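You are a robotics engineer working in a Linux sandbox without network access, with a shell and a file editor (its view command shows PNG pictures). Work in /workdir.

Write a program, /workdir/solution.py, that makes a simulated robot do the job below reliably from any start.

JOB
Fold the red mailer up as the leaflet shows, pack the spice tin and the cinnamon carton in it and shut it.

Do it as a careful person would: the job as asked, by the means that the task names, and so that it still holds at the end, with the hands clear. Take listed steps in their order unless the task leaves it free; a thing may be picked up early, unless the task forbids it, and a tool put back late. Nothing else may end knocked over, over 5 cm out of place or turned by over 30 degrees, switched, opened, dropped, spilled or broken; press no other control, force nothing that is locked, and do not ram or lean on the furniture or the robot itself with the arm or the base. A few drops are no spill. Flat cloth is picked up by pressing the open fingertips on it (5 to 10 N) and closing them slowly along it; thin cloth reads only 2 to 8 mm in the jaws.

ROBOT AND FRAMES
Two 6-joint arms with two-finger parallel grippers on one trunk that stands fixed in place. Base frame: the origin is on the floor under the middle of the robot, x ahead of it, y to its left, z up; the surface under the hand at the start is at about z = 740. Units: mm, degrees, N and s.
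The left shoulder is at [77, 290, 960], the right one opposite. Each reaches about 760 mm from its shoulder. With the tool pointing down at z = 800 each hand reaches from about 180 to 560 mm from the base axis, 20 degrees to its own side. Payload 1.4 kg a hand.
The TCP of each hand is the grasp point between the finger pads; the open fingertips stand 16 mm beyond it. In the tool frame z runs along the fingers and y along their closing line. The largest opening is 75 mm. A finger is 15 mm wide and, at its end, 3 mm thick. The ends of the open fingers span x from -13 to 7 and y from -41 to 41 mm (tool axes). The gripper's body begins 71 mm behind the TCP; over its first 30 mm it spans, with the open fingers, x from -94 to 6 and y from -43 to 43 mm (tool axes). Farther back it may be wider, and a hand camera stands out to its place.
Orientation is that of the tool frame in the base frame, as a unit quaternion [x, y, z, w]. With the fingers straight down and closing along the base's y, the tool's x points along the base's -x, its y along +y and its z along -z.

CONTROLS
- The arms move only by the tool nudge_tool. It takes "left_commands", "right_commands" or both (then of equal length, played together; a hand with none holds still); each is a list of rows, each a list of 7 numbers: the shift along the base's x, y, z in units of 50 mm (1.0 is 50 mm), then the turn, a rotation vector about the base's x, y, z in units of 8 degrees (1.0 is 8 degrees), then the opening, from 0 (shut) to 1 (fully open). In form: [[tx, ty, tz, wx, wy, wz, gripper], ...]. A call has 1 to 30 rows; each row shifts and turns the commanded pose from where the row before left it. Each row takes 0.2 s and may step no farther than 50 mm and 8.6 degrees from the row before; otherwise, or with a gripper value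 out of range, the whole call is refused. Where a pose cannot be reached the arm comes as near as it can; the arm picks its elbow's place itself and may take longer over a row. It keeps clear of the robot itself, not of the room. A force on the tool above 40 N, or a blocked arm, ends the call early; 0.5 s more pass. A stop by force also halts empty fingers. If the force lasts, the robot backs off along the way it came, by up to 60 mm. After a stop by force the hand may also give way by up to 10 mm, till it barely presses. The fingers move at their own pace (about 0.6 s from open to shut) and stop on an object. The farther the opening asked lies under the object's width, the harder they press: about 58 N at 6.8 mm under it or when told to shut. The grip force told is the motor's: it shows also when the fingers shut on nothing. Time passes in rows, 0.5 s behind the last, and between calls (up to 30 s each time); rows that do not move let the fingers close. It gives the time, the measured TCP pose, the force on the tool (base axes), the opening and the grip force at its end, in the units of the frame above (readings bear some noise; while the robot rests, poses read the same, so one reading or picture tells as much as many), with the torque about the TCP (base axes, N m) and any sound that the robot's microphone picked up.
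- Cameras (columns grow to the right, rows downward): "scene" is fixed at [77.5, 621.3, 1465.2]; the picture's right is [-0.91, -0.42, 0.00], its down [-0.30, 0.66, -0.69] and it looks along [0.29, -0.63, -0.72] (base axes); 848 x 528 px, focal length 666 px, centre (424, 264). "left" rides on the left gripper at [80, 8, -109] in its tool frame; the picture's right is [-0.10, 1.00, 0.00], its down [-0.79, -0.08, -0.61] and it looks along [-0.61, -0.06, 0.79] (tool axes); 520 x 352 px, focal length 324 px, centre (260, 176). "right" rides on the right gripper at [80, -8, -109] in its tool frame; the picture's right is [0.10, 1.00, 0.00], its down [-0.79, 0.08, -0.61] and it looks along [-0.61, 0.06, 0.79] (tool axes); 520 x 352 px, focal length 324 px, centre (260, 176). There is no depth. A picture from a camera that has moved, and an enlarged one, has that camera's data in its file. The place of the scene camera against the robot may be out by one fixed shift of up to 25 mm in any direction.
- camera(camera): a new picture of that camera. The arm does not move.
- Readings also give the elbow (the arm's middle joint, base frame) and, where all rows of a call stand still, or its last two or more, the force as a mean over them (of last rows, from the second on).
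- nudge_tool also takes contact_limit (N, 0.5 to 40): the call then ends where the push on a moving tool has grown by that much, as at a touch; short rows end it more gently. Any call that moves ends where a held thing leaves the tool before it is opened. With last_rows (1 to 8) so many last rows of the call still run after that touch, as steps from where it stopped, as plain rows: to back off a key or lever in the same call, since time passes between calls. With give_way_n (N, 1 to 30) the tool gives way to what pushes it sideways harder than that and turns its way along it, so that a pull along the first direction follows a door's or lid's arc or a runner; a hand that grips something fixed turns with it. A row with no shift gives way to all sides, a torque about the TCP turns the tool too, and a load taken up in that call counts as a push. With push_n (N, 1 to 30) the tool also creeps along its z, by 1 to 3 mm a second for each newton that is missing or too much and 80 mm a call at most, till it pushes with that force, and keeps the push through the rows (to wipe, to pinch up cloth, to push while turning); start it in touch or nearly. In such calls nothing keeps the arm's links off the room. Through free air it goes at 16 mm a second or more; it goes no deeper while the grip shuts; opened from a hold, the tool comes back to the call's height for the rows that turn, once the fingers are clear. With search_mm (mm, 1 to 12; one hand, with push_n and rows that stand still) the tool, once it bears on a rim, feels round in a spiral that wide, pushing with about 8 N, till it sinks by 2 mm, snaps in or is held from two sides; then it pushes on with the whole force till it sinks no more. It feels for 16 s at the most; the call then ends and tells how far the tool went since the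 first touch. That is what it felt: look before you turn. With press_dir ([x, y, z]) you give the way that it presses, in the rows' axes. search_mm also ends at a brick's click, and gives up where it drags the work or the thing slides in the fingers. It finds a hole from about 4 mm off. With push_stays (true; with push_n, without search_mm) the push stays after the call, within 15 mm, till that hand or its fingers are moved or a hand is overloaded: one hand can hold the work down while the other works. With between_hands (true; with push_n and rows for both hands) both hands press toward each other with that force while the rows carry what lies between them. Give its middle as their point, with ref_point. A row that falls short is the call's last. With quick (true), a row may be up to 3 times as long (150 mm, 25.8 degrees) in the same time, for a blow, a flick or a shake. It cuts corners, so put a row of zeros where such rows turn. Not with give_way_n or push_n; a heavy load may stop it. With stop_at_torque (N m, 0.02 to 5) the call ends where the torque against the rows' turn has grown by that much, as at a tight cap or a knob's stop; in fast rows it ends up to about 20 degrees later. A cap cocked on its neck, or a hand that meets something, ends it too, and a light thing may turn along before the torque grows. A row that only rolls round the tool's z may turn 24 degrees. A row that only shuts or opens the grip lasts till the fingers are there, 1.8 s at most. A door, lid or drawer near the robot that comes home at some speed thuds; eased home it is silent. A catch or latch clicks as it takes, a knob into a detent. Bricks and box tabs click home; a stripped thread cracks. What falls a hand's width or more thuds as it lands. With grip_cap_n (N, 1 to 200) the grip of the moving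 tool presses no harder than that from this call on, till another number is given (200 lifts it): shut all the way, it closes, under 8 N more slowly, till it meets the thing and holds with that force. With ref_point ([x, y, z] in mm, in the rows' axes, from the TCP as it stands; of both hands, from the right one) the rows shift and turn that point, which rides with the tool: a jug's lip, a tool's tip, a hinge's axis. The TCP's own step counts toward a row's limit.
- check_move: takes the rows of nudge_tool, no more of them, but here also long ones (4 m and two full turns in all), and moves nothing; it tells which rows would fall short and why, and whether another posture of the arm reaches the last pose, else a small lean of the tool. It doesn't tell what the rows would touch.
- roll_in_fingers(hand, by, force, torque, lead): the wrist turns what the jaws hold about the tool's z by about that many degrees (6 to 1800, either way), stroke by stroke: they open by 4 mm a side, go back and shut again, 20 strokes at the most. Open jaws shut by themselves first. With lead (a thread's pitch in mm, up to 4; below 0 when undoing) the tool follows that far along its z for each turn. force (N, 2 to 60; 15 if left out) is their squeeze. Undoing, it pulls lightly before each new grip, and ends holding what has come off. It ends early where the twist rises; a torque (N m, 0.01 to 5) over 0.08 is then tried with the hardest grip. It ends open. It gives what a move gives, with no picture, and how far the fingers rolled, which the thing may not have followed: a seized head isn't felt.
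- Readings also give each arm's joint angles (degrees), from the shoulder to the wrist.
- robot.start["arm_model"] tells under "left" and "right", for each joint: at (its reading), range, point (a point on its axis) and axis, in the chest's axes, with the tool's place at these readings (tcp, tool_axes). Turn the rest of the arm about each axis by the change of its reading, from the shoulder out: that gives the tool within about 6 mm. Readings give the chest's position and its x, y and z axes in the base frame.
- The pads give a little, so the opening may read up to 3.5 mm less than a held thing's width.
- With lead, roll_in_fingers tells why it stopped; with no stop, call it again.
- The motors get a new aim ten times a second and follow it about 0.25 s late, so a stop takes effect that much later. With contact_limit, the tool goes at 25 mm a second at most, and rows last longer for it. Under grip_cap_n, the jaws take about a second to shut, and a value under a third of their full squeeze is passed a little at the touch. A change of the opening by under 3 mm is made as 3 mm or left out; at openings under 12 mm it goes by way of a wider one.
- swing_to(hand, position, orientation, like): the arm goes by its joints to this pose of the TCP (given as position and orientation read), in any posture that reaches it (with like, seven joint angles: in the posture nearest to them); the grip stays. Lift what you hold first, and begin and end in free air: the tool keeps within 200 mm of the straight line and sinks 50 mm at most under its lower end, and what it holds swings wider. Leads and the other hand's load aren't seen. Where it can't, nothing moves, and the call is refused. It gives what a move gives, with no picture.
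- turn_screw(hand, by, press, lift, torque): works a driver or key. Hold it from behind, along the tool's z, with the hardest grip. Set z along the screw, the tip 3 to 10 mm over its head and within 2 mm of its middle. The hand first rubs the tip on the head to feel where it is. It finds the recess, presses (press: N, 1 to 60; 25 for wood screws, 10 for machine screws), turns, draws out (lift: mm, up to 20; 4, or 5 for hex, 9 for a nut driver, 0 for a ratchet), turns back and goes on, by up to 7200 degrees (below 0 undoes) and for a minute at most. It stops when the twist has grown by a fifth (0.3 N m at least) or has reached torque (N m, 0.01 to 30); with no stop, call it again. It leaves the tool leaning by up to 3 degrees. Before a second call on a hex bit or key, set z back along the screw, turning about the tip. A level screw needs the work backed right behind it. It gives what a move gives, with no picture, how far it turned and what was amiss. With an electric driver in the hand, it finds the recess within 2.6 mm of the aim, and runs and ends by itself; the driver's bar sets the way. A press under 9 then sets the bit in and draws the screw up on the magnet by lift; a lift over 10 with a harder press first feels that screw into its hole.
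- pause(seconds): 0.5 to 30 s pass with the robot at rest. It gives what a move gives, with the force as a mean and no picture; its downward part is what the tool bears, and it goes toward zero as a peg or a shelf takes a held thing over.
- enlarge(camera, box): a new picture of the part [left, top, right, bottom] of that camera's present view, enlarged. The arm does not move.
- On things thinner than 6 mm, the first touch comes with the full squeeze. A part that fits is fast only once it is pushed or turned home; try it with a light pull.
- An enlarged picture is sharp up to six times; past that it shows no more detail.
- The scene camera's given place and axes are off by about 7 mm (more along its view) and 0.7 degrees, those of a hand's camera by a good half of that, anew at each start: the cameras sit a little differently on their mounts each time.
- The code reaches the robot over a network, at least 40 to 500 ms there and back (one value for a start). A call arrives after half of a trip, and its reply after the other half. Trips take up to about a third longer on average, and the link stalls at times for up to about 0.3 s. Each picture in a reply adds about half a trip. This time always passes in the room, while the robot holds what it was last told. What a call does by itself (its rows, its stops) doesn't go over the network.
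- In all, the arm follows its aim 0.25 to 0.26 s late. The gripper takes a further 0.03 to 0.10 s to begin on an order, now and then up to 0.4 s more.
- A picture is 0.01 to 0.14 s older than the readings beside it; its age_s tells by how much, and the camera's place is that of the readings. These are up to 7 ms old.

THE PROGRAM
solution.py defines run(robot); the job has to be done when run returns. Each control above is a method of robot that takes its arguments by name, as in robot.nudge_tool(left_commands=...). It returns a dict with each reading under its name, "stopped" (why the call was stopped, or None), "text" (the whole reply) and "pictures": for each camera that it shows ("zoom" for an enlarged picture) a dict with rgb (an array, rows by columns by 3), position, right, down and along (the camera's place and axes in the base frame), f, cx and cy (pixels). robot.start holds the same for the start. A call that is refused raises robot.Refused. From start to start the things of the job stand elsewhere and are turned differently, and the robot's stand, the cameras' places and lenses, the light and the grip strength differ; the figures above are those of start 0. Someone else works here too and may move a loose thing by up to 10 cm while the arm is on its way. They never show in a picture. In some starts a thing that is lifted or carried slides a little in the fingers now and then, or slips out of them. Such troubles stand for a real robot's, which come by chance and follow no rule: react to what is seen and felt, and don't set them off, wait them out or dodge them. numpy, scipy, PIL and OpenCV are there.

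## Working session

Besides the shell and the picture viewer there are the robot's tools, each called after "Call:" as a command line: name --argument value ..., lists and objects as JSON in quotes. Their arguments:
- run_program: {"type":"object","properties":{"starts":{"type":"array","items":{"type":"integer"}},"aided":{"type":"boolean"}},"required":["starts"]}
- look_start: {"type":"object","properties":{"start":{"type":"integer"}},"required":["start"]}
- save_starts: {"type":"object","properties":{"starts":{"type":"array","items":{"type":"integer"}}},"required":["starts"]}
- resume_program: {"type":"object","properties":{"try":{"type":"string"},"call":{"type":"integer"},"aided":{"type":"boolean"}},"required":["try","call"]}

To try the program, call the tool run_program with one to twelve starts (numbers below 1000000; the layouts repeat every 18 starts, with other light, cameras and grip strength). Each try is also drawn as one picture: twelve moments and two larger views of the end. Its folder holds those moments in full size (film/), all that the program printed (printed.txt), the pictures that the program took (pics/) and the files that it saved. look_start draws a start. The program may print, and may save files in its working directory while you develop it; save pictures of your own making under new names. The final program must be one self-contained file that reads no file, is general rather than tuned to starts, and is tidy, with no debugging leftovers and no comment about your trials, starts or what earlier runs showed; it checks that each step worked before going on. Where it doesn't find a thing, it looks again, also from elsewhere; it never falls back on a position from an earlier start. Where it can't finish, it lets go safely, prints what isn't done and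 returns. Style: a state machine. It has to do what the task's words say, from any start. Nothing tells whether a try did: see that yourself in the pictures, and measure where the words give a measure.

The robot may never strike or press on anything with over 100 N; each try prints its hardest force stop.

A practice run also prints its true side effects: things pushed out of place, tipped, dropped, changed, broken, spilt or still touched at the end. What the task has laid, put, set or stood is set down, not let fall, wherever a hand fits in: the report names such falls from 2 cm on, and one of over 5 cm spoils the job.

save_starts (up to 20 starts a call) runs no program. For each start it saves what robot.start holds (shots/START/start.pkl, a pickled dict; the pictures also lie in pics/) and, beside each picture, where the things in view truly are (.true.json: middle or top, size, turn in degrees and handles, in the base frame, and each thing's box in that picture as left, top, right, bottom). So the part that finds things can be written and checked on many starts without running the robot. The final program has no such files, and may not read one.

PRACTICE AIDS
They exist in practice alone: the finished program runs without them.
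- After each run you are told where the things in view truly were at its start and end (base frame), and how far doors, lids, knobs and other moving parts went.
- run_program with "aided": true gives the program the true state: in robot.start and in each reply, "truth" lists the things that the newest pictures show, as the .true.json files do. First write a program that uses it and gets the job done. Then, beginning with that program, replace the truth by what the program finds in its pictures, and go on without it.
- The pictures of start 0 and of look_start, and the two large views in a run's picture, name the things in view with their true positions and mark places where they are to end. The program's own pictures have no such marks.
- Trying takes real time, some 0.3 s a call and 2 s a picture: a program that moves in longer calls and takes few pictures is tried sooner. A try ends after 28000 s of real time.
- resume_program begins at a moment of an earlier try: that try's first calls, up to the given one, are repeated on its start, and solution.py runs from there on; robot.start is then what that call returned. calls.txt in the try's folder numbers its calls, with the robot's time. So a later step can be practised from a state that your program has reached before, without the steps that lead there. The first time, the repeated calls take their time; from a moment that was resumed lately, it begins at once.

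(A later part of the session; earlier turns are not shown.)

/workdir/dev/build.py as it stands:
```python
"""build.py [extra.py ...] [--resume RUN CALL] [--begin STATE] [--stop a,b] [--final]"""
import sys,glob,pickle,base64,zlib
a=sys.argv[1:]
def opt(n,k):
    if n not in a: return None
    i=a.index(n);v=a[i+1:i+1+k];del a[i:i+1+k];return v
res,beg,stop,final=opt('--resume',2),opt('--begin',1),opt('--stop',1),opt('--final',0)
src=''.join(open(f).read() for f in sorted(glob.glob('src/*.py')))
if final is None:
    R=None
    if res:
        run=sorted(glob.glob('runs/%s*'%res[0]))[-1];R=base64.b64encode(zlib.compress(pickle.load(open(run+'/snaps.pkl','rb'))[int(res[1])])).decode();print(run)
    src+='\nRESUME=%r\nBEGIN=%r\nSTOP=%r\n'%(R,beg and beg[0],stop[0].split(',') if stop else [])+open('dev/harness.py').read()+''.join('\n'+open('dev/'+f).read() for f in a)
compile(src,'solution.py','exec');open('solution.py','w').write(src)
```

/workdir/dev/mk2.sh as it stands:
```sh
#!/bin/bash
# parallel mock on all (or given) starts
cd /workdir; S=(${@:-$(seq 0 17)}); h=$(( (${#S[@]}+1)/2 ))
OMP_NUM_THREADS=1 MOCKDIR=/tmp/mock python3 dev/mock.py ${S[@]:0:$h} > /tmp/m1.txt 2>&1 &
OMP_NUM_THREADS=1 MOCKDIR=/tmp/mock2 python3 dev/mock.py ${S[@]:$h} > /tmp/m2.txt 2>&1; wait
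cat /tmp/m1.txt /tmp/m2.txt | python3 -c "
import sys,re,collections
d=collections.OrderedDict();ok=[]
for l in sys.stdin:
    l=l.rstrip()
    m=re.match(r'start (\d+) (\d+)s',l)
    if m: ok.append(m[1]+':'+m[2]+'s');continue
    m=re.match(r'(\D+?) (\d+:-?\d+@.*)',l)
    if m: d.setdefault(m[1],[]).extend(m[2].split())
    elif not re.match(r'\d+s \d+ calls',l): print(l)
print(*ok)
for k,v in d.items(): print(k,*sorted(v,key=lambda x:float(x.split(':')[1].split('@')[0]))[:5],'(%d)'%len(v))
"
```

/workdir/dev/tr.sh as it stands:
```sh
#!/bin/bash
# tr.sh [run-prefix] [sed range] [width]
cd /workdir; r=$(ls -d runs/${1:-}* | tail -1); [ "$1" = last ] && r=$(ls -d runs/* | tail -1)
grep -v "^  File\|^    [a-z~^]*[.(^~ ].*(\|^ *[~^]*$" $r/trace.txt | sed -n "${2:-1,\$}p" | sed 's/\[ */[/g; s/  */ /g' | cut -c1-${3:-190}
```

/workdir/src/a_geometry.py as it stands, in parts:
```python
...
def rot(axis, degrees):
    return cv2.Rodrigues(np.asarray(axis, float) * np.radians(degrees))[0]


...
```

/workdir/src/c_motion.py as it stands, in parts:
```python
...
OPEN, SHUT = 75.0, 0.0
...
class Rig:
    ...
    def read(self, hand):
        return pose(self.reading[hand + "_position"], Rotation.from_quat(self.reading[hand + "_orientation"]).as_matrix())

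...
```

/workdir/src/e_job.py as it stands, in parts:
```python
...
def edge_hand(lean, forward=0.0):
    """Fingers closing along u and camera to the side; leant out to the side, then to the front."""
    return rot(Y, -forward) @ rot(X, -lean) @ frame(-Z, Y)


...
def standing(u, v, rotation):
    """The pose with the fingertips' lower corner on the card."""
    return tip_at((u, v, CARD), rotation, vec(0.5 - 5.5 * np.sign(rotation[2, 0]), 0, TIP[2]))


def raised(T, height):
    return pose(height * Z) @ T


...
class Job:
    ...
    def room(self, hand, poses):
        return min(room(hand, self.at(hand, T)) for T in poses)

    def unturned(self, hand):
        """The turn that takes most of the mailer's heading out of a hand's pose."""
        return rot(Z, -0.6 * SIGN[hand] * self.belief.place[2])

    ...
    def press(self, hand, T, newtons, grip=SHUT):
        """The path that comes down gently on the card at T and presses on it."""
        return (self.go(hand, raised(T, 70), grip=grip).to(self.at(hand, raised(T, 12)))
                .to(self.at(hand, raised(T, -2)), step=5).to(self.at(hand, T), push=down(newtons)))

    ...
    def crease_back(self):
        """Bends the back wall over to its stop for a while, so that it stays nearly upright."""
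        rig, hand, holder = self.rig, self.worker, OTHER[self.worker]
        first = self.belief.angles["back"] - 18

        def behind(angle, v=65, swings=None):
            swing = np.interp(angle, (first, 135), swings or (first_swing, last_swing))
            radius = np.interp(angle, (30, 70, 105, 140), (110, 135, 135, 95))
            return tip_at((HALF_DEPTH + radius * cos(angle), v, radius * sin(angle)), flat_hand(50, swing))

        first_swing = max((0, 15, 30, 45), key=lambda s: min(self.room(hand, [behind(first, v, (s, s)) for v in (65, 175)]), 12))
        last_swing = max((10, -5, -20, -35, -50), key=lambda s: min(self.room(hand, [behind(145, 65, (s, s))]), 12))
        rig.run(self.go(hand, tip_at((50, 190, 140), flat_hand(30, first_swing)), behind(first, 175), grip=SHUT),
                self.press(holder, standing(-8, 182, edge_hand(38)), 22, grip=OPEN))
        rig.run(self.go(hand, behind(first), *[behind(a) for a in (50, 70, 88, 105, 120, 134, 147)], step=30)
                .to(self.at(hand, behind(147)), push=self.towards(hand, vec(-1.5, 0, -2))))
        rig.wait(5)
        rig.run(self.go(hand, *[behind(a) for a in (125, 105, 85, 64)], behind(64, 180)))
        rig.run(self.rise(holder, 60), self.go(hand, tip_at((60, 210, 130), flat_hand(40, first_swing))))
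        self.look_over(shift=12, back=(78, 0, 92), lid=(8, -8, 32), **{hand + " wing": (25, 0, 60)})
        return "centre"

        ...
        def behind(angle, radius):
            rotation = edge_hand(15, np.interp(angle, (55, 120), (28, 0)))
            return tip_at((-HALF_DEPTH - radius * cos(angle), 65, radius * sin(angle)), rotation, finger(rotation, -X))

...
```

```bash
cd /workdir && cat dev/mock.py dev/w.py dev/mont.py; ls pics runs | head -80; ls runs/022*; cat shots/0/pics/000_scene.true.json | head -c 3000
```

```text
"""mock.py start [start ...]: runs solution.py against an ideal kinematic robot and reports tight clearances"""
import sys,os,pickle,json,numpy as np,cv2
sys.dont_write_bytecode=True
G={'__name__':'sol'};exec(compile(open('/workdir/solution.py').read(),'/workdir/solution.py','exec'),G);globals().update({k:v for k,v in G.items() if not k.startswith('__')})
exec(open('/workdir/dev/hand.py').read());G['STIFFNESS']=G['STIFFNESS']*1e6
class Mock:
    class Refused(Exception): pass
    def __init__(s,n):
        s.start=pickle.load(open(f'/workdir/shots/{n}/start.pkl','rb'));s.start.pop('truth',None);s.r={k:v for k,v in s.start.items() if k!='pictures'}
        tr={t['name']:t for c in('scene','left','right') for t in json.load(open(f'/workdir/shots/{n}/pics/000_{c}.true.json'))['things']}
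        m=tr['red mailer'];s.B0=pose((*m['centre'][:2],740),rot(Z,m['yaw']+90));s.items={k:[pose(tr[k]['centre'],rot(Z,tr[k]['yaw'])),tr[k]['size']] for k in('spice tin','cinnamon carton')}
        s.T={h:pose(s.r[h+'_position'],Rotation.from_quat(s.r[h+'_orientation']).as_matrix()) for h in HANDS};s.w={h:75. for h in HANDS}
        s.M={h:inv(s.T[h])@View(h,s.start['pictures'][h]).told for h in HANDS};s.t=0;s.worst={};s.held={};s.pics=0
    def reply(s,**k):
        r=dict(time_s=s.t,stopped=None,text='',pictures={})
        for h in HANDS: r.update({h+'_position':s.T[h][:3,3].tolist(),h+'_orientation':Rotation.from_matrix(s.T[h][:3,:3]).as_quat().tolist(),h+'_gripper_width':max(s.w[h],s.items[s.held[h][0]][1][1]-1 if h in s.held else 0),h+'_wrist_force':[0,0,0],h+'_finger_force':0})
        return {**r,**k}
    def note(s,what,d):
        f=sys._getframe();names=[]
        while f: 
            if f.f_code.co_filename.endswith('solution.py'): names.append(f.f_code.co_name)
            f=f.f_back
        names=[n for n in names if n not in('f','call','run','step','traced','work')]
        k=('/'.join(names[::-1]),what)
        if d<s.worst.get(k,(1e9,))[0]: s.worst[k]=(d,G['DEV'].n+1)
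    def nudge_tool(s,**kw):
        n=max(len(kw.get(h+'_commands',[])) for h in HANDS);assert 1<=n<=30;g=G['DEV'].job.rig
        for i in range(n):
            for h in HANDS:
                if h+'_commands' in kw:
                    c=np.array(kw[h+'_commands'][i]);assert np.linalg.norm(c[:3])<=1 and np.linalg.norm(c[3:6])*8<=8.6 and 0<=c[6]<=1
                    s.T[h]=pose(s.T[h][:3,3]+50*c[:3],rot(c[3:6],8)@s.T[h][:3,:3]);s.w[h]=75*c[6]
                    if s.w[h]>60: s.held.pop(h,None)
                    elif h not in s.held and s.w[h]<40:
                        for k,(T,sz) in s.items.items():
                            if np.linalg.norm(T[:3,3]-s.T[h][:3,3])<30: s.held[h]=(k,inv(s.T[h])@T)
                    if h in s.held: s.items[s.held[h][0]][0]=s.T[h]@s.held[h][1]
            P={h:hand_points(h,s.T[h],s.w[h]) for h in HANDS}
            for h in HANDS:
                if h+'_commands' not in kw: continue
                p,far=P[h];s.note(h+' reach',arm_posture(h,s.T[h])[0]*4)
                s.note(h+' table',p[far,2].min()-740)
                s.note(h+' plate',box_dist(p,vec(20,0,855),vec(130,445,22)).min())
                s.note(h+' leaflet',np.where(abs(p[:,1])<330,(np.vstack(np.concatenate(folded_slabs(s.B0,{}),1))[:,0].max()+15+np.minimum(p[:,2]-740,300)*.55-p[:,0])*.87,999).min())
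                for k,(T,sz) in s.items.items():
                    if h not in s.held: s.note(h+' '+k,box_dist(apply(inv(T),p[far]),0,np.array(sz)/2).min())
            s.note('hands',cKDTree(P['left'][0]).query(P['right'][0])[0].min())
        s.t+=.2*n+.7;return s.reply()
    def pause(s,seconds): s.t+=seconds+.2;return s.reply()
    def enlarge(s,camera,box): return s.reply()
    def camera(s,camera):
        s.t+=.4;s.pics+=1;p=dict(s.start['pictures'][camera]);b=G['DEV'].job.belief
        if camera!='scene':
            C=s.T[camera]@s.M[camera];p.update(position=C[:3,3],right=C[:3,0],down=C[:3,1],along=C[:3,2])
        v=View(camera,p);b.aim_view(v);im=np.zeros_like(p['rgb']);im[:]=(140,175,145)
        for k,(T,sz) in s.items.items():
            for f,col in((1,(205,160,40) if 'tin' in k else(25,80,45)),(.75,(225,220,205))):
                im[v.silhouette([apply(T,[(a*sz[0]/2*f,c*sz[1]/2*f,z) for a in(-1,1) for c in(-1,1) for z in((-10,10) if f==1 else(10,))])])>0]=col
        im[v.silhouette(folded_slabs(b.box if b.place.any() else s.B0,b.angles))>0]=(150,45,42)
        p['rgb']=cv2.GaussianBlur(im,(0,0),.7);return s.reply(pictures={camera:p})
D=os.environ.get('MOCKDIR','/tmp/mock');os.makedirs(D,exist_ok=True);os.chdir(D);allw={}
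for n in sys.argv[1:]:
    m=Mock(n);print('start',n,end=' ');G['run'](m);print(f'{m.t:.0f}s {G["DEV"].n} calls {m.pics} pics')
    for k,(d,c) in m.worst.items():
        if d<(25 if k[1]=='hands' else 12): allw.setdefault(k,[]).append(f'{n}:{d:.0f}@{c}')
for k,v in allw.items(): print(*k,' '.join(v[:9]))
import sys;sys.dont_write_bytecode=True
G={'__name__':'sol'};exec(compile(open('/workdir/solution.py').read(),'/workdir/solution.py','exec'),G);globals().update({k:v for k,v in G.items() if not k.startswith('__')})
def lim(T):
    r,_,_,a=arm_posture('left',T);m=np.minimum(a-JOINT_LOW,JOINT_HIGH-a)
    return '%4.0f%s'%(r,'R' if r<m.min()-1e-6 else 'abcdef'[m.argmin()])
def table(name,R,z,ys=(-50,50,150,250,350),xs=range(280,621,40)):
    print(name,'z',z,' x:',list(xs))
    for y in ys: print('  y%4d'%y,*[lim(tip_at((x,y,740+z),R)) for x in xs])
import sys,glob,cv2,numpy as np,os
def mont(files,cols=3,w=630,out='pics/m.png',gain=1.0,labels=None):
    ims=[]
    for i,f in enumerate(files):
        im=cv2.imread(f) if isinstance(f,str) else f
        h=int(w*528/848)
        s=min(w/im.shape[1],h/im.shape[0]);im=cv2.resize(im,None,fx=s,fy=s,interpolation=cv2.INTER_AREA if s<1 else cv2.INTER_CUBIC)
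        im=np.clip(im*gain,0,255).astype(np.uint8)
        c=np.zeros((h,w,3),np.uint8);c[:im.shape[0],:im.shape[1]]=im[:h,:w]
        t=labels[i] if labels else (os.path.basename(f)[:-4] if isinstance(f,str) else str(i))
        cv2.putText(c,t,(4,16),0,0.5,(0,0,0),3);cv2.putText(c,t,(4,16),0,0.5,(0,255,255),1)
        ims.append(c)
    while len(ims)%cols: ims.append(ims[0]*0)
    cv2.imwrite(out,np.vstack([np.hstack(ims[i:i+cols]) for i in range(0,len(ims),cols)]))
if __name__=='__main__':
    run=sorted(glob.glob('runs/%s*'%sys.argv[1]))[-1] if sys.argv[1]!='last' else sorted(glob.glob('runs/*'))[-1]
    pat=sys.argv[2] if len(sys.argv)>2 else '*'
    fs=[f for f in sorted(glob.glob(f'{run}/pics/*{pat}*.png')) if not os.path.basename(f).startswith('000')]
    sl=sys.argv[3] if len(sys.argv)>3 else ':'
    fs=eval(f'fs[{sl}]') if ':' in sl else [fs[int(i)] for i in sl.split(',')]
    cols=int(sys.argv[4]) if len(sys.argv)>4 else 3
    w=int(sys.argv[5]) if len(sys.argv)>5 else 520
    mont(fs,cols,w,gain=float(sys.argv[6]) if len(sys.argv)>6 else 1.0);print(run,len(fs))
pics:
a.png
all.png
b.png
m.png
m0.png
m1.png
rect.png

runs:
002_start0
003_start4
004_start4
005_start4
006_start4
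007_start4
008_start4
009_start4
010_start4
011_start4
012_start4
013_start4
014_start0
014_start3
014_start4
014_start8
015_start0
015_start7
016_start0
016_start15
017_start0
017_start15
018_start0
019_start0
020_start0
021_start11
021_start3
022_start0
022_start13
runs/022_start0:
calls.txt
film
film.png
fit_004_left.jpg
fit_004_right.jpg
fit_004_scene.jpg
fit_007_left.jpg
fit_014_left.jpg
fit_023_left.jpg
fit_023_right.jpg
fit_031_left.jpg
fit_031_right.jpg
pics
printed.txt
snaps.pkl
solution.py
trace.txt

runs/022_start13:
calls.txt
film
film.png
fit_004_left.jpg
fit_004_right.jpg
fit_004_scene.jpg
fit_007_right.jpg
fit_014_right.jpg
fit_021_right.jpg
fit_028_right.jpg
fit_035_right.jpg
fit_042_right.jpg
pics
printed.txt
snaps.pkl
solution.py
trace.txt
{"time_s": 0.0, "things": [{"name": "red mailer", "centre": [329.0, -13.0, 741.0], "size": [196.0, 118.0, 3.0], "yaw": -80.0, "tilt": 0, "foot_top_z": [740.0, 743.0], "box": [389, 209, 500, 317]}, {"name": "spice tin", "centre": [394.0, 370.0, 750.0], "size": [85.0, 52.0, 20.0], "yaw": -121.0, "tilt": 0, "foot_top_z": [740.0, 760.0], "box": [217, 419, 304, 496]}, {"name": "red mailer inside", "top": [333.0, -12.0, 743.0], "size": [152.0, 91.0], "yaw": -80.0}, {"name": "cinnamon carton", "centre": [460.0, -387.0, 750.0], "size": [110.0, 44.0, 20.0], "yaw": -71.0, "tilt": 0, "foot_top_z": [740.0, 760.0], "box": [449, 83, 477, 126]}, {"name": "red mailer left outer wall", "centre": [307.0, 116.0, 741.0], "moves": "turns", "axis": [0.99, 0.17, 0.0], "pivot": [313.0, 84.0, 741.0], "now": -0.0, "shut_open": [90.0, 0.0], "box": [373, 300, 472, 356]}, {"name": "red mailer left wall top", "centre": [301.0, 152.0, 741.0], "moves": "turns", "axis": [0.99, 0.17, 0.0], "pivot": [302.0, 148.0, 741.0], "now": 0.0, "shut_open": [90.0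, 0.0], "box": [375, 336, 459, 358]}, {"name": "red mailer left inner wall", "centre": [295.0, 186.0, 741.0], "handles": [[291.0, 210.0, 741.0]], "moves": "turns", "axis": [0.99, 0.17, 0.0], "pivot": [301.0, 155.0, 741.0], "now": 0.0, "shut_open": [90.0, 0.0], "box": [361, 340, 458, 399]}, {"name": "red mailer left back ear", "centre": [398.0, 122.0, 741.0], "handles": [[391.0, 141.0, 741.0]], "moves": "turns", "axis": [0.99, 0.17, 0.0], "pivot": [404.0, 96.0, 741.0], "now": 0.0, "shut_open": [90.0, 0.0], "box": [341, 289, 387, 328]}, {"name": "red mailer left front ear", "centre": [220.0, 92.0, 741.0], "handles": [[220.0, 113.0, 741.0]], "moves": "turns", "axis": [0.99, 0.17, 0.0], "pivot": [222.0, 65.0, 741.0], "now": -0.0, "shut_open": [90.0, 0.0], "box": [466, 316, 518, 355]}, {"name": "red mailer right outer wall", "centre": [351.0, -142.0, 741.0], "moves": "turns", "axis": [-0.99, -0.17, 0.0], "pivot": [346.0, -110.0, 741.0], "now": -0.0, "shut_open": [90.0, 0.0], "box": [426, 184, 508, 222]}, {"name": "red mailer right front ear", "centre": [260.0, -148.0, 741.0], "handles": [[268.0, -167.0, 741.0]], "moves": "turns", "axis": [-0.99, -0.17, 0.0], "pivot": [254.0, -122.0, 741.0], "now": -0.0, "shut_open": [90.0, 0.0], "box": [501, 201, 534, 229]}, {"name": "red mailer right wall top", "centre": [357.0, -177.0, 741.0], "moves": "turns", "axis": [-0.99, -0.17, 0.0], "pivot": [356.0, -174.0, 741.0], "now": 0.0, "shut_open": [90.0, 0.0], "box": [440, 181, 506, 195]}, {"name": "red mailer right inner wall", "centre": [363.0, -212.0, 741.0], "handles": [[367.0, -236.0, 741.0]], "moves": "turns", "axis": [-0.99, -0.17, 0.0], "pivot": [358.0, -181.0, 741.0], "now": 0.0, "shut_open": [90.0, 0.0], "box": [440, 159, 511, 194]}, {"name": "red mailer front wall", "centre": [239.0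, -28.0, 741.0], "moves": "turns", "axis": [-0.17, 0.99, 0.0], "pivot": [271.0, -23.0, 741.0], "now": 0.0, "shut_open": [90.0, 0.0], "box": [472, 223, 536, 326]}, {
```

View /workdir/start0/pics/000_scene.png

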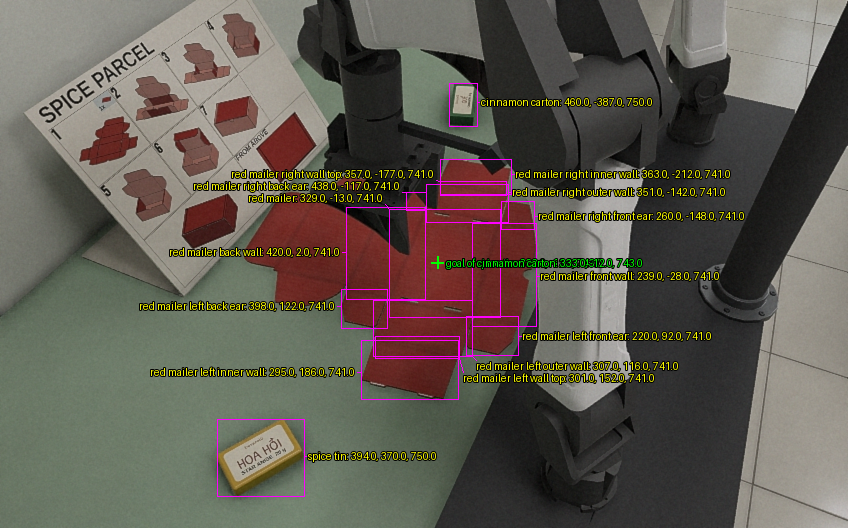

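```bash
cd /workdir && python3 - <<'E'
s=open('src/e_job.py').read()
s=s.replace('''    def unturned(self, hand):''','''    def easiest(self, hand, options, poses):
        """The first option whose poses are within easy reach, or else the one that comes nearest to that."""
        return max(options, key=lambda option: min(self.room(hand, poses(option)), 10))

    def unturned(self, hand):''')
s=s.replace('''        first_swing = max((0, 15, 30, 45), key=lambda s: min(self.room(hand, [behind(first, v, (s, s)) for v in (65, 175)]), 12))
        last_swing = max((10, -5, -20, -35, -50), key=lambda s: min(self.room(hand, [behind(145, 65, (s, s))]), 12))
''','''        first_swing = self.easiest(hand, (0, 15, 30, 45), lambda s: [behind(first, v, (s, s)) for v in (65, 175)])
        last_swing = self.easiest(hand, (10, -5, -20, -35, -50), lambda s: [behind(145, 65, (s, s))])
        stand = self.easiest(holder, [standing(-8, 182, rot(Z, s) @ edge_hand(38)) for s in (0, 10, -10, 20, -20, 30, -30)],
                             lambda T: [T, raised(T, 70)])
''')
s=s.replace("self.press(holder, standing(-8, 182, edge_hand(38)), 22, grip=OPEN))","self.press(holder, stand, 22, grip=OPEN))")
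open('src/e_job.py','w').write(s)
E
python3 dev/build.py --stop right_wall && time dev/mk2.sh
```

```text
0:183s 1:186s 2:186s 3:182s 4:201s 5:186s 6:185s 7:185s 8:186s 9:185s 10:187s 11:193s 12:193s 13:217s 14:187s 15:184s 16:192s 17:186s
prise_wing/prise/try_run left reach 0:7@11 (1)
raise_back right cinnamon carton 1:4@16 9:5@16 6:8@16 (3)
raise_back left spice tin 3:2@16 4:5@25 10:7@16 (3)
raise_front/prise hands 9:21@48 8:23@48 10:23@48 16:24@48 17:24@48 (8)
prise_wing/prise/try_run right reach 17:10@9 9:12@11 13:12@28 (3)
raise_front/prise/try_run hands 9:23@46 (1)
crease_back left plate 16:5@25 10:10@24 (2)
crease_back/look_over left plate 16:5@29 (1)
centre left plate 16:4@33 (1)
prise_wing/prise right reach 17:11@6 (1)
real	1m28.707s
user	2m38.453s
sys	0m8.472s
```

Call:
run_program --starts '[0,13]' --aided true

```text
start 0: the program ran to its end; ended at 201 s after 80 calls; force stops 0; side effects: none; picture: runs/023_start0/film.png
truly, at the start (base frame, mm): red mailer middle [329.0, -13.0, 741.0], turned -80.0 degrees; spice tin middle [394.0, 370.0, 750.0], turned -121.0 degrees; red mailer inside top [333.0, -12.0, 743.0], turned -80.0 degrees; cinnamon carton middle [460.0, -387.0, 750.0], turned -71.0 degrees; red mailer left outer wall middle [307.0, 116.0, 741.0], turned to -0.0 degrees (shut 90.0, open 0.0); red mailer left wall top middle [301.0, 152.0, 741.0], turned to 0.0 degrees (shut 90.0, open 0.0); red mailer left inner wall middle [295.0, 186.0, 741.0], turned to 0.0 degrees (shut 90.0, open 0.0); red mailer left back ear middle [398.0, 122.0, 741.0], turned to 0.0 degrees (shut 90.0, open 0.0); red mailer left front ear middle [220.0, 92.0, 741.0], turned to -0.0 degrees (shut 90.0, open 0.0); red mailer right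 outer wall middle [351.0, -142.0, 741.0], turned to -0.0 degrees (shut 90.0, open 0.0); red mailer right front ear middle [260.0, -148.0, 741.0], turned to -0.0 degrees (shut 90.0, open 0.0); red mailer right wall top middle [357.0, -177.0, 741.0], turned to 0.0 degrees (shut 90.0, open 0.0); red mailer right inner wall middle [363.0, -212.0, 741.0], turned to 0.0 degrees (shut 90.0, open 0.0); red mailer front wall middle [239.0, -28.0, 741.0], turned to 0.0 degrees (shut 90.0, open 0.0); red mailer back wall middle [420.0, 2.0, 741.0], turned to -0.0 degrees (shut 90.0, open 0.0); red mailer right back ear middle [438.0, -117.0, 741.0], turned to 0.0 degrees (shut 90.0, open 0.0)
truly, at the end (base frame, mm): red mailer middle [397.0, 71.0, 741.0], turned -119.0 degrees; spice tin middle [394.0, 370.0, 750.0], turned -121.0 degrees; red mailer inside top [400.0, 69.0, 743.0], turned -119.0 degrees; cinnamon carton middle [460.0, -387.0, 750.0], turned -71.0 degrees; red mailer front wall middle [318.0, 115.0, 748.0], turned to 12.5 degrees (shut 90.0, open 0.0); red mailer right front ear middle [260.0, 8.0, 749.0], turned to 1.1 degrees (shut 90.0, open 0.0); red mailer right lid wing middle [422.0, -69.0, 861.0], turned to -6.6 degrees (shut 90.0, open 0.0); red mailer right outer wall middle [334.0, -43.0, 742.0], turned to 0.1 degrees (shut 90.0, open 0.0); red mailer back wall middle [455.0, 39.0, 773.0], turned to 76.6 degrees (shut 90.0, open 0.0); red mailer left front ear middle [377.0, 221.0, 748.0], turned to -0.0 degrees (shut 90.0, open 0.0); red mailer right back ear middle [396.0, -67.0, 772.0], turned to 1.3 degrees (shut 90.0, open 0.0); red mailer right wall top middle [316.0, -75.0, 742.0], turned to -0.5 degrees (shut 90.0, open 0.0); red mailer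 right inner wall middle [299.0, -106.0, 742.0], turned to 0.7 degrees (shut 90.0, open 0.0); red mailer left outer wall middle [460.0, 186.0, 742.0], turned to 0.2 degrees (shut 90.0, open 0.0); red mailer lid middle [473.0, 29.0, 861.0], turned to 0.4 degrees (shut 90.0, open 0.0); red mailer left back ear middle [514.0, 145.0, 772.0], turned to -0.7 degrees (shut 90.0, open 0.0)
truly, parts that move: red mailer left outer wall turns from 90 (shut) to 0 (open) degrees: -0 at the start, -0 to 0.3 on the way, 0.2 at the end; red mailer left wall top turns from 90 (shut) to 0 (open) degrees: 0 at the start, 0 to 0.1 on the way, 0 at the end; red mailer left inner wall turns from 90 (shut) to 0 (open) degrees: 0 at the start, -0.1 to 0 on the way, -0 at the end; red mailer left back ear turns from 90 (shut) to 0 (open) degrees: 0 at the start, -7.1 to 0.1 on the way, -0.7 at the end; red mailer left front ear turns from 90 (shut) to 0 (open) degrees: -0 at the start, -0 to -0 on the way, -0 at the end; red mailer right outer wall turns from 90 (shut) to 0 (open) degrees: -0 at the start, -0.1 to 0.7 on the way, 0.1 at the end; red mailer right front ear turns from 90 (shut) to 0 (open) degrees: -0 at the start, -0 to 1.3 on the way, 1.1 at the end; red mailer right wall top turns from 90 (shut) to 0 (open) degrees: 0 at the start, -0.8 to 0 on the way, -0.5 at the end

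start 13: the program ran to its end; ended at 234 s after 104 calls; force stops 0; side effects: parcel right dust is still touched; picture: runs/023_start13/film.png
truly, at the start (base frame, mm): red mailer middle [464.0, 43.0, 741.0], turned -102.0 degrees; spice tin middle [569.0, 368.0, 750.0], turned 35.0 degrees; red mailer inside top [468.0, 42.0, 743.0], turned -102.0 degrees; cinnamon carton middle [623.0, -241.0, 750.0], turned -68.0 degrees; red mailer right inner wall middle [423.0, -155.0, 741.0], turned to 0.0 degrees (shut 90.0, open 0.0); red mailer left inner wall middle [506.0, 241.0, 741.0], turned to 0.0 degrees (shut 90.0, open 0.0); red mailer right wall top middle [430.0, -120.0, 741.0], turned to 0.0 degrees (shut 90.0, open 0.0); red mailer left front ear middle [401.0, 180.0, 741.0], turned to -0.0 degrees (shut 90.0, open 0.0)
truly, at the end (base frame, mm): red mailer middle [378.0, 20.0, 741.0], turned -96.0 degrees; spice tin middle [569.0, 368.0, 750.0], turned 35.0 degrees; red mailer inside top [382.0, 20.0, 743.0], turned -96.0 degrees; cinnamon carton middle [623.0, -241.0, 750.0], turned -68.0 degrees; red mailer right lid wing middle [451.0, -98.0, 862.0], turned to 25.6 degrees (shut 90.0, open 0.0); red mailer left outer wall middle [392.0, 150.0, 742.0], turned to 0.2 degrees (shut 90.0, open 0.0); red mailer back wall middle [446.0, 12.0, 773.0], turned to 72.5 degrees (shut 90.0, open 0.0); red mailer front wall middle [288.0, 30.0, 748.0], turned to 12.3 degrees (shut 90.0, open 0.0); red mailer left back ear middle [459.0, 133.0, 771.0], turned to 1.3 degrees (shut 90.0, open 0.0); red mailer left front ear middle [303.0, 150.0, 749.0], turned to 1.1 degrees (shut 90.0, open 0.0); red mailer left wall top middle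 [396.0, 186.0, 742.0], turned to -0.7 degrees (shut 90.0, open 0.0); red mailer right back ear middle [432.0, -108.0, 771.0], turned to 1.4 degrees (shut 90.0, open 0.0); red mailer lid middle [473.0, 9.0, 858.0], turned to 0.1 degrees (shut 90.0, open 0.0); red mailer left lid wing middle [485.0, 120.0, 859.0], turned to 0.5 degrees (shut 90.0, open 0.0); red mailer left inner wall middle [400.0, 221.0, 742.0], turned to 0.7 degrees (shut 90.0, open 0.0); red mailer right wall top middle [359.0, -146.0, 741.0], turned to 0.0 degrees (shut 90.0, open 0.0)
truly, parts that move: red mailer right inner wall turns from 90 (shut) to 0 (open) degrees: 0 at the start, 0 to 0 on the way, 0 at the end; red mailer left inner wall turns from 90 (shut) to 0 (open) degrees: 0 at the start, 0 to 1 on the way, 0.7 at the end; red mailer right wall top turns from 90 (shut) to 0 (open) degrees: 0 at the start, 0 to 0 on the way, 0 at the end; red mailer left front ear turns from 90 (shut) to 0 (open) degrees: -0 at the start, -0 to 1.3 on the way, 1.1 at the end; red mailer front wall turns from 90 (shut) to 0 (open) degrees: 0 at the start, 0 to 33.1 on the way, 12.3 at the end; red mailer right front ear turns from 90 (shut) to 0 (open) degrees: -0 at the start, -0 to 0.4 on the way, 0.3 at the end; red mailer right outer wall turns from 90 (shut) to 0 (open) degrees: -0 at the start, -0 to 0.1 on the way, 0 at the end; red mailer left outer wall turns from 90 (shut) to 0 (open) degrees: -0 at the start, -0.1 to 0.2 on the way, 0.2 at the end
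```

```bash
cd /workdir && dev/tr.sh 023_start0 '20,$' 200 | grep -v "camera"
```

```text
 fit 0.78/46 [334.2 -16.4 9.4] lw=8
--- raise_back @14
 15 31.0 raise_back l:[191 134 44] lag[1 0 1] F[-1 -1 2] w75 r:[-24 -52 6] lag[0 0 -1] F[-2 -1 17] w0 [330 -12 741 10 t0] LLW=8
 16 33.9 raise_back l:[193 85 33] lag[-1 -5 4] F[1 2 -1] w75 [331 -12 741 9 t0] LLW=21
 17 36.3 raise_back l:[174 73 81] lag[-5 -10 16] F[6 1 -3] w75 [332 -12 741 9 t0] BW=15 LLW=37 lid=7
 18 40.3 raise_back l:[49 73 151] lag[-16 -10 7] F[4 3 -1] w75 [332 -12 741 9 t0] BW=82 LLW=29 lid=7
 19 42.8 raise_back l:[159 149 100] lag[1 -1 8] F[2 0 -2] w75 [332 -12 741 9 t0] BW=36 LLW=16
 20 44.9 raise_back l:[89 191 148] lag[1 -1 2] F[2 0 0] w75 r:[-25 -51 63] lag[1 0 1] F[2 -1 -1] w0 [332 -12 741 9 t0] BW=36 LLW=16
 21 48.9 look_over l:[-50 140 149] lag[0 0 1] F[0 2 -1] w75 r:[-50 -140 147] lag[0 0 3] F[0 1 -2] w75 [332 -12 741 9 t0] BW=36 LLW=16
 fit 0.93/119 [331.4 -22.2 8.1] b=35 l=2
 fit 0.83/140 [331.5 -18.3 8.5] b=35 l=2
--- crease_back @23
 24 54.6 crease_back l:[163 172 30] lag[1 3 2] F[-5 0 2] w0 r:[-10 -181 4] lag[2 2 1] F[-2 -1 20] w75 [332 -12 742 9 t0] BW=36 LLW=16
 25 59.1 crease_back l:[-10 60 59] lag[-10 5 -8] F[1 2 6] w0 [329 -12 742 10 t0] BW=138 LBE=-3 LLW=24 lid=9 RBE=-4 RLW=-7
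 26 64.9 pause [329 -12 742 10 t0] BW=140 LBE=-7 LLW=24 lid=7 RBE=-7 RLW=-7
 27 67.8 crease_back l:[116 179 115] lag[0 1 3] F[-2 0 -1] w0 [329 -12 742 10 t0] BW=140 LLW=24 RLW=-7
 28 70.2 crease_back l:[60 209 130] lag[0 1 0] F[1 -1 0] w0 r:[-6 -176 67] lag[-2 -3 -1] F[0 -1 -3] w75 [329 -12 742 10 t0] BW=78 LLW=24 RLW=-7
 29 73.9 look_over l:[-50 140 150] lag[0 0 0] F[4 -3 0] w75 r:[-50 -140 149] lag[0 0 1] F[1 1 -1] w75 [329 -12 742 10 t0] BW=78 LLW=24 RLW=-7
 fit 0.87/113 [327.2 -19.1 9.3] b=78 l=3 lw=24
 fit 0.91/159 [327.1 -17. 9.5] b=78 l=2 lw=25
--- centre @31
 32 77.8 centre l:[68 153 170] lag[1 -3 0] F[-3 1 0] w75 r:[-50 -199 170] lag[0 -1 0] F[1 0 -1] w75 [329 -12 742 10 t0] BW=78 LLW=24 RLW=-7
 33 81.0 centre l:[77 108 130] lag[0 -1 -1] F[0 0 2] w2 [329 -12 742 9 t0] BW=78 LLW=20 lid=2 RLW=-7
 34 83.8 centre l:[77 108 145] lag[0 -1 2] F[-3 -1 -1] w2 r:[-49 -199 168] lag[-1 -1 2] F[-2 -2 -2] w75 [389 5 750 0 t4] BW=76 LLW=20 RLW=-7
 35 85.5 centre l:[78 107 131] lag[-1 0 -2] F[2 -1 3] w2 [390 4 742 -1 t0] BW=80 LLW=20 RLW=-7
 36 88.1 centre l:[11 180 170] lag[-2 0 0] F[6 1 1] w74 [390 4 741 -1 t0] BW=80 LLW=20 RLW=-7
 37 90.0 look_over l:[-49 139 150] lag[-1 1 0] F[-4 4 -1] w74 r:[-53 -138 151] lag[3 -2 -1] F[-2 -2 -1] w75 [390 4 741 -1 t0] BW=80 LLW=20 RLW=-7
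 fit 0.95/136 [387.3 -2. -0.7] b=78 lw=21
 fit 0.93/120 [388. -0.9 -0.7] b=78 lw=22
--- raise_front @39
 40 94.5 raise_front r:[23 -76 5] lag[2 -1 0] F[-1 -1 14] w0 [391 5 741 -1 t0] BW=78 LLW=20 RLW=-7
 41 96.1 prise l:[-92 62 67] lag[-1 0 -3] F[-2 2 1] w74 [391 5 741 -1 t0] BW=78 LLW=20 RLW=-7
 fit 0.93/79 [388.4 -5.2 -0.7] b=78 lw=22
 43 97.6 prise l:[-92 61 17] lag[-1 1 -3] F[1 -1 2] w74 [391 5 741 -1 t0] BW=78 LLW=20 RLW=-7
 44 101.8 try_run l:[-87 61 17] lag[0 0 -2] F[-6 1 11] w64 [390 5 741 0 t0] BW=78 FW=23 LLW=20 RLW=-7
 45 103.5 try_run l:[-94 61 13] lag[2 1 -3] F[2 -1 7] w74 [390 5 741 0 t0] BW=78 FW=5 LLW=20 RLW=-7
 46 108.0 try_run l:[-85 61 22] lag[1 1 -2] F[-3 0 10] w60 [390 5 741 0 t0] BW=78 FW=35 LLW=20 RLW=-7
 47 109.7 try_run l:[-96 61 16] lag[4 1 -4] F[4 -2 6] w75 [390 5 741 0 t0] BW=78 FW=13 LLW=20 RLW=-7
 48 111.7 prise l:[-93 61 64] lag[0 0 0] F[4 -4 -2] w75 [390 5 741 0 t0] BW=78 FW=13 LLW=20 RLW=-7
 fit 0.91/77 [387.9 -5.8 -0.2] f=13 b=78 lw=22
 50 114.5 raise_front l:[-99 67 21] lag[1 -2 0] F[-1 3 4] w75 [390 5 741 0 t0] BW=78 FW=13 LLW=20 RLW=-7
 51 117.1 raise_front l:[-65 77 39] lag[11 -12 12] F[-3 1 -3] w75 [400 9 743 -5 t1] BW=77 FW=24 LLW=20 RLW=-7
 52 119.7 raise_front l:[23 67 23] lag[-10 -2 3] F[-3 1 1] w75 [415 9 741 -12 t0] BW=76 FW=14 LLW=20 RLW=-7
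 53 125.4 pause [415 9 741 -12 t0] BW=76 FW=14 LLW=20 RLW=-7
 54 127.8 raise_front l:[-47 66 128] lag[-2 -1 0] F[0 2 -3] w75 [415 9 741 -12 t0] BW=76 FW=14 LLW=20 RLW=-7
 55 129.5 raise_front r:[29 -70 75] lag[-5 -2 0] F[-1 0 -2] w0 [414 9 741 -13 t0] BW=76 FW=14 LLW=20 RLW=-7
 56 131.1 look_over l:[-48 141 150] lag[-2 -1 0] F[-3 1 -2] w75 r:[-47 -141 147] lag[-3 1 3] F[1 -1 -2] w75 [414 9 741 -13 t0] BW=76 FW=14 LLW=20 RLW=-7
 fit 0.27/38 [385.5 -0.4 -4.6] f=69 b=78 lw=22
 fit 0.09/13 [385. 0.3 -4.5] f=70 b=78 lw=22
--- left_ears @58
 59 136.2 hold_front r:[-75 -67 18] lag[15 15 18] F[1 0 2] w0 [414 9 741 -13 t0] BW=76 FW=14 LLW=20 RLW=-7
 60 142.4 fold_ears l:[-45 67 28] lag[10 2 2] F[-1 0 0] w0 [414 9 741 -13 t0] BW=76 FW=14 LLW=20 RLW=-7
 61 147.2 pause [414 9 741 -13 t0] BW=76 FW=14 LLW=20 RLW=-7
 62 149.0 fold_ears l:[-6 193 68] lag[-4 -3 -3] F[-6 -3 1] w0 [414 9 741 -13 t0] BW=76 FW=14 LLW=20 RLW=-7
 63 153.2 fold_ears l:[51 69 39] lag[-11 0 -9] F[0 0 -1] w0 [414 9 741 -13 t0] BW=76 FW=14 LLW=20 RLW=-7
 64 157.9 pause [414 9 741 -13 t0] BW=76 FW=14 LLW=20 RLW=-7
 65 160.1 fold_ears l:[13 189 66] lag[-3 1 -1] F[-5 -2 1] w0 [414 9 741 -13 t0] BW=76 FW=14 LLW=20 RLW=-7
 66 163.4 fold_ears l:[-47 142 149] lag[-3 -2 1] F[6 -2 0] w75 [414 9 741 -13 t0] BW=76 FW=14 LLW=20 RLW=-7
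 fit 0.29/30 [380.9 2. -3.5] f=87 b=78 lw=22
 68 166.6 release_front r:[-58 -52 102] lag[1 -1 3] F[0 0 -2] w44 [414 9 741 -13 t0] BW=76 FW=14 LLW=20 RLW=-7
 69 167.9 look_over l:[-48 141 149] lag[-2 -1 1] F[2 -2 1] w75 r:[-52 -140 147] lag[2 0 3] F[1 1 -1] w74 [414 9 741 -13 t0] BW=76 FW=14 LLW=20 RLW=-7
 fit 0.33/46 [383.7 6.9 -4.8] f=72 b=78 lfe=5 lw=22
 fit 0.07/9 [383.7 6.5 -5.1] f=71 b=78 lfe=4 lw=22
--- right_ears @71
 72 172.9 hold_front l:[-78 63 19] lag[18 -11 17] F[-4 1 1] w0 [414 9 741 -13 t0] BW=76 FW=13 LLW=20 RLW=-7
 73 179.3 fold_ears r:[-45 -67 29] lag[10 -2 1] F[2 0 0] w0 [414 9 741 -13 t0] BW=76 FW=13 LLW=20 RLW=-7
 74 184.1 pause [414 9 741 -13 t0] BW=76 FW=13 LLW=20 RLW=-7
 75 185.8 fold_ears r:[-11 -191 66] lag[1 1 -1] F[-1 0 -2] w0 [414 9 741 -13 t0] BW=76 FW=13 LLW=20 RLW=-7
 76 190.0 fold_ears r:[48 -68 36] lag[-8 -2 -6] F[-1 -1 0] w0 [398 70 742 -27 t0] BW=77 FW=12 LLW=20 RLW=-7
 77 194.7 pause [399 70 742 -27 t0] BW=77 FW=12 LLW=20 RLW=-7
 78 196.9 fold_ears r:[9 -190 66] lag[1 0 -1] F[-4 1 1] w0 [397 71 741 -29 t0] BW=77 FW=12 LLW=20 RLW=-7
 79 200.6 fold_ears r:[-51 -139 148] lag[1 -1 2] F[1 0 1] w75 [397 71 741 -29 t0] BW=77 FW=12 LLW=20 RLW=-7
 fit 0.14/15 [383.3 5.6 -5.3] f=88 b=78 lfe=4 lw=22 rbe=76
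--- end @80
```

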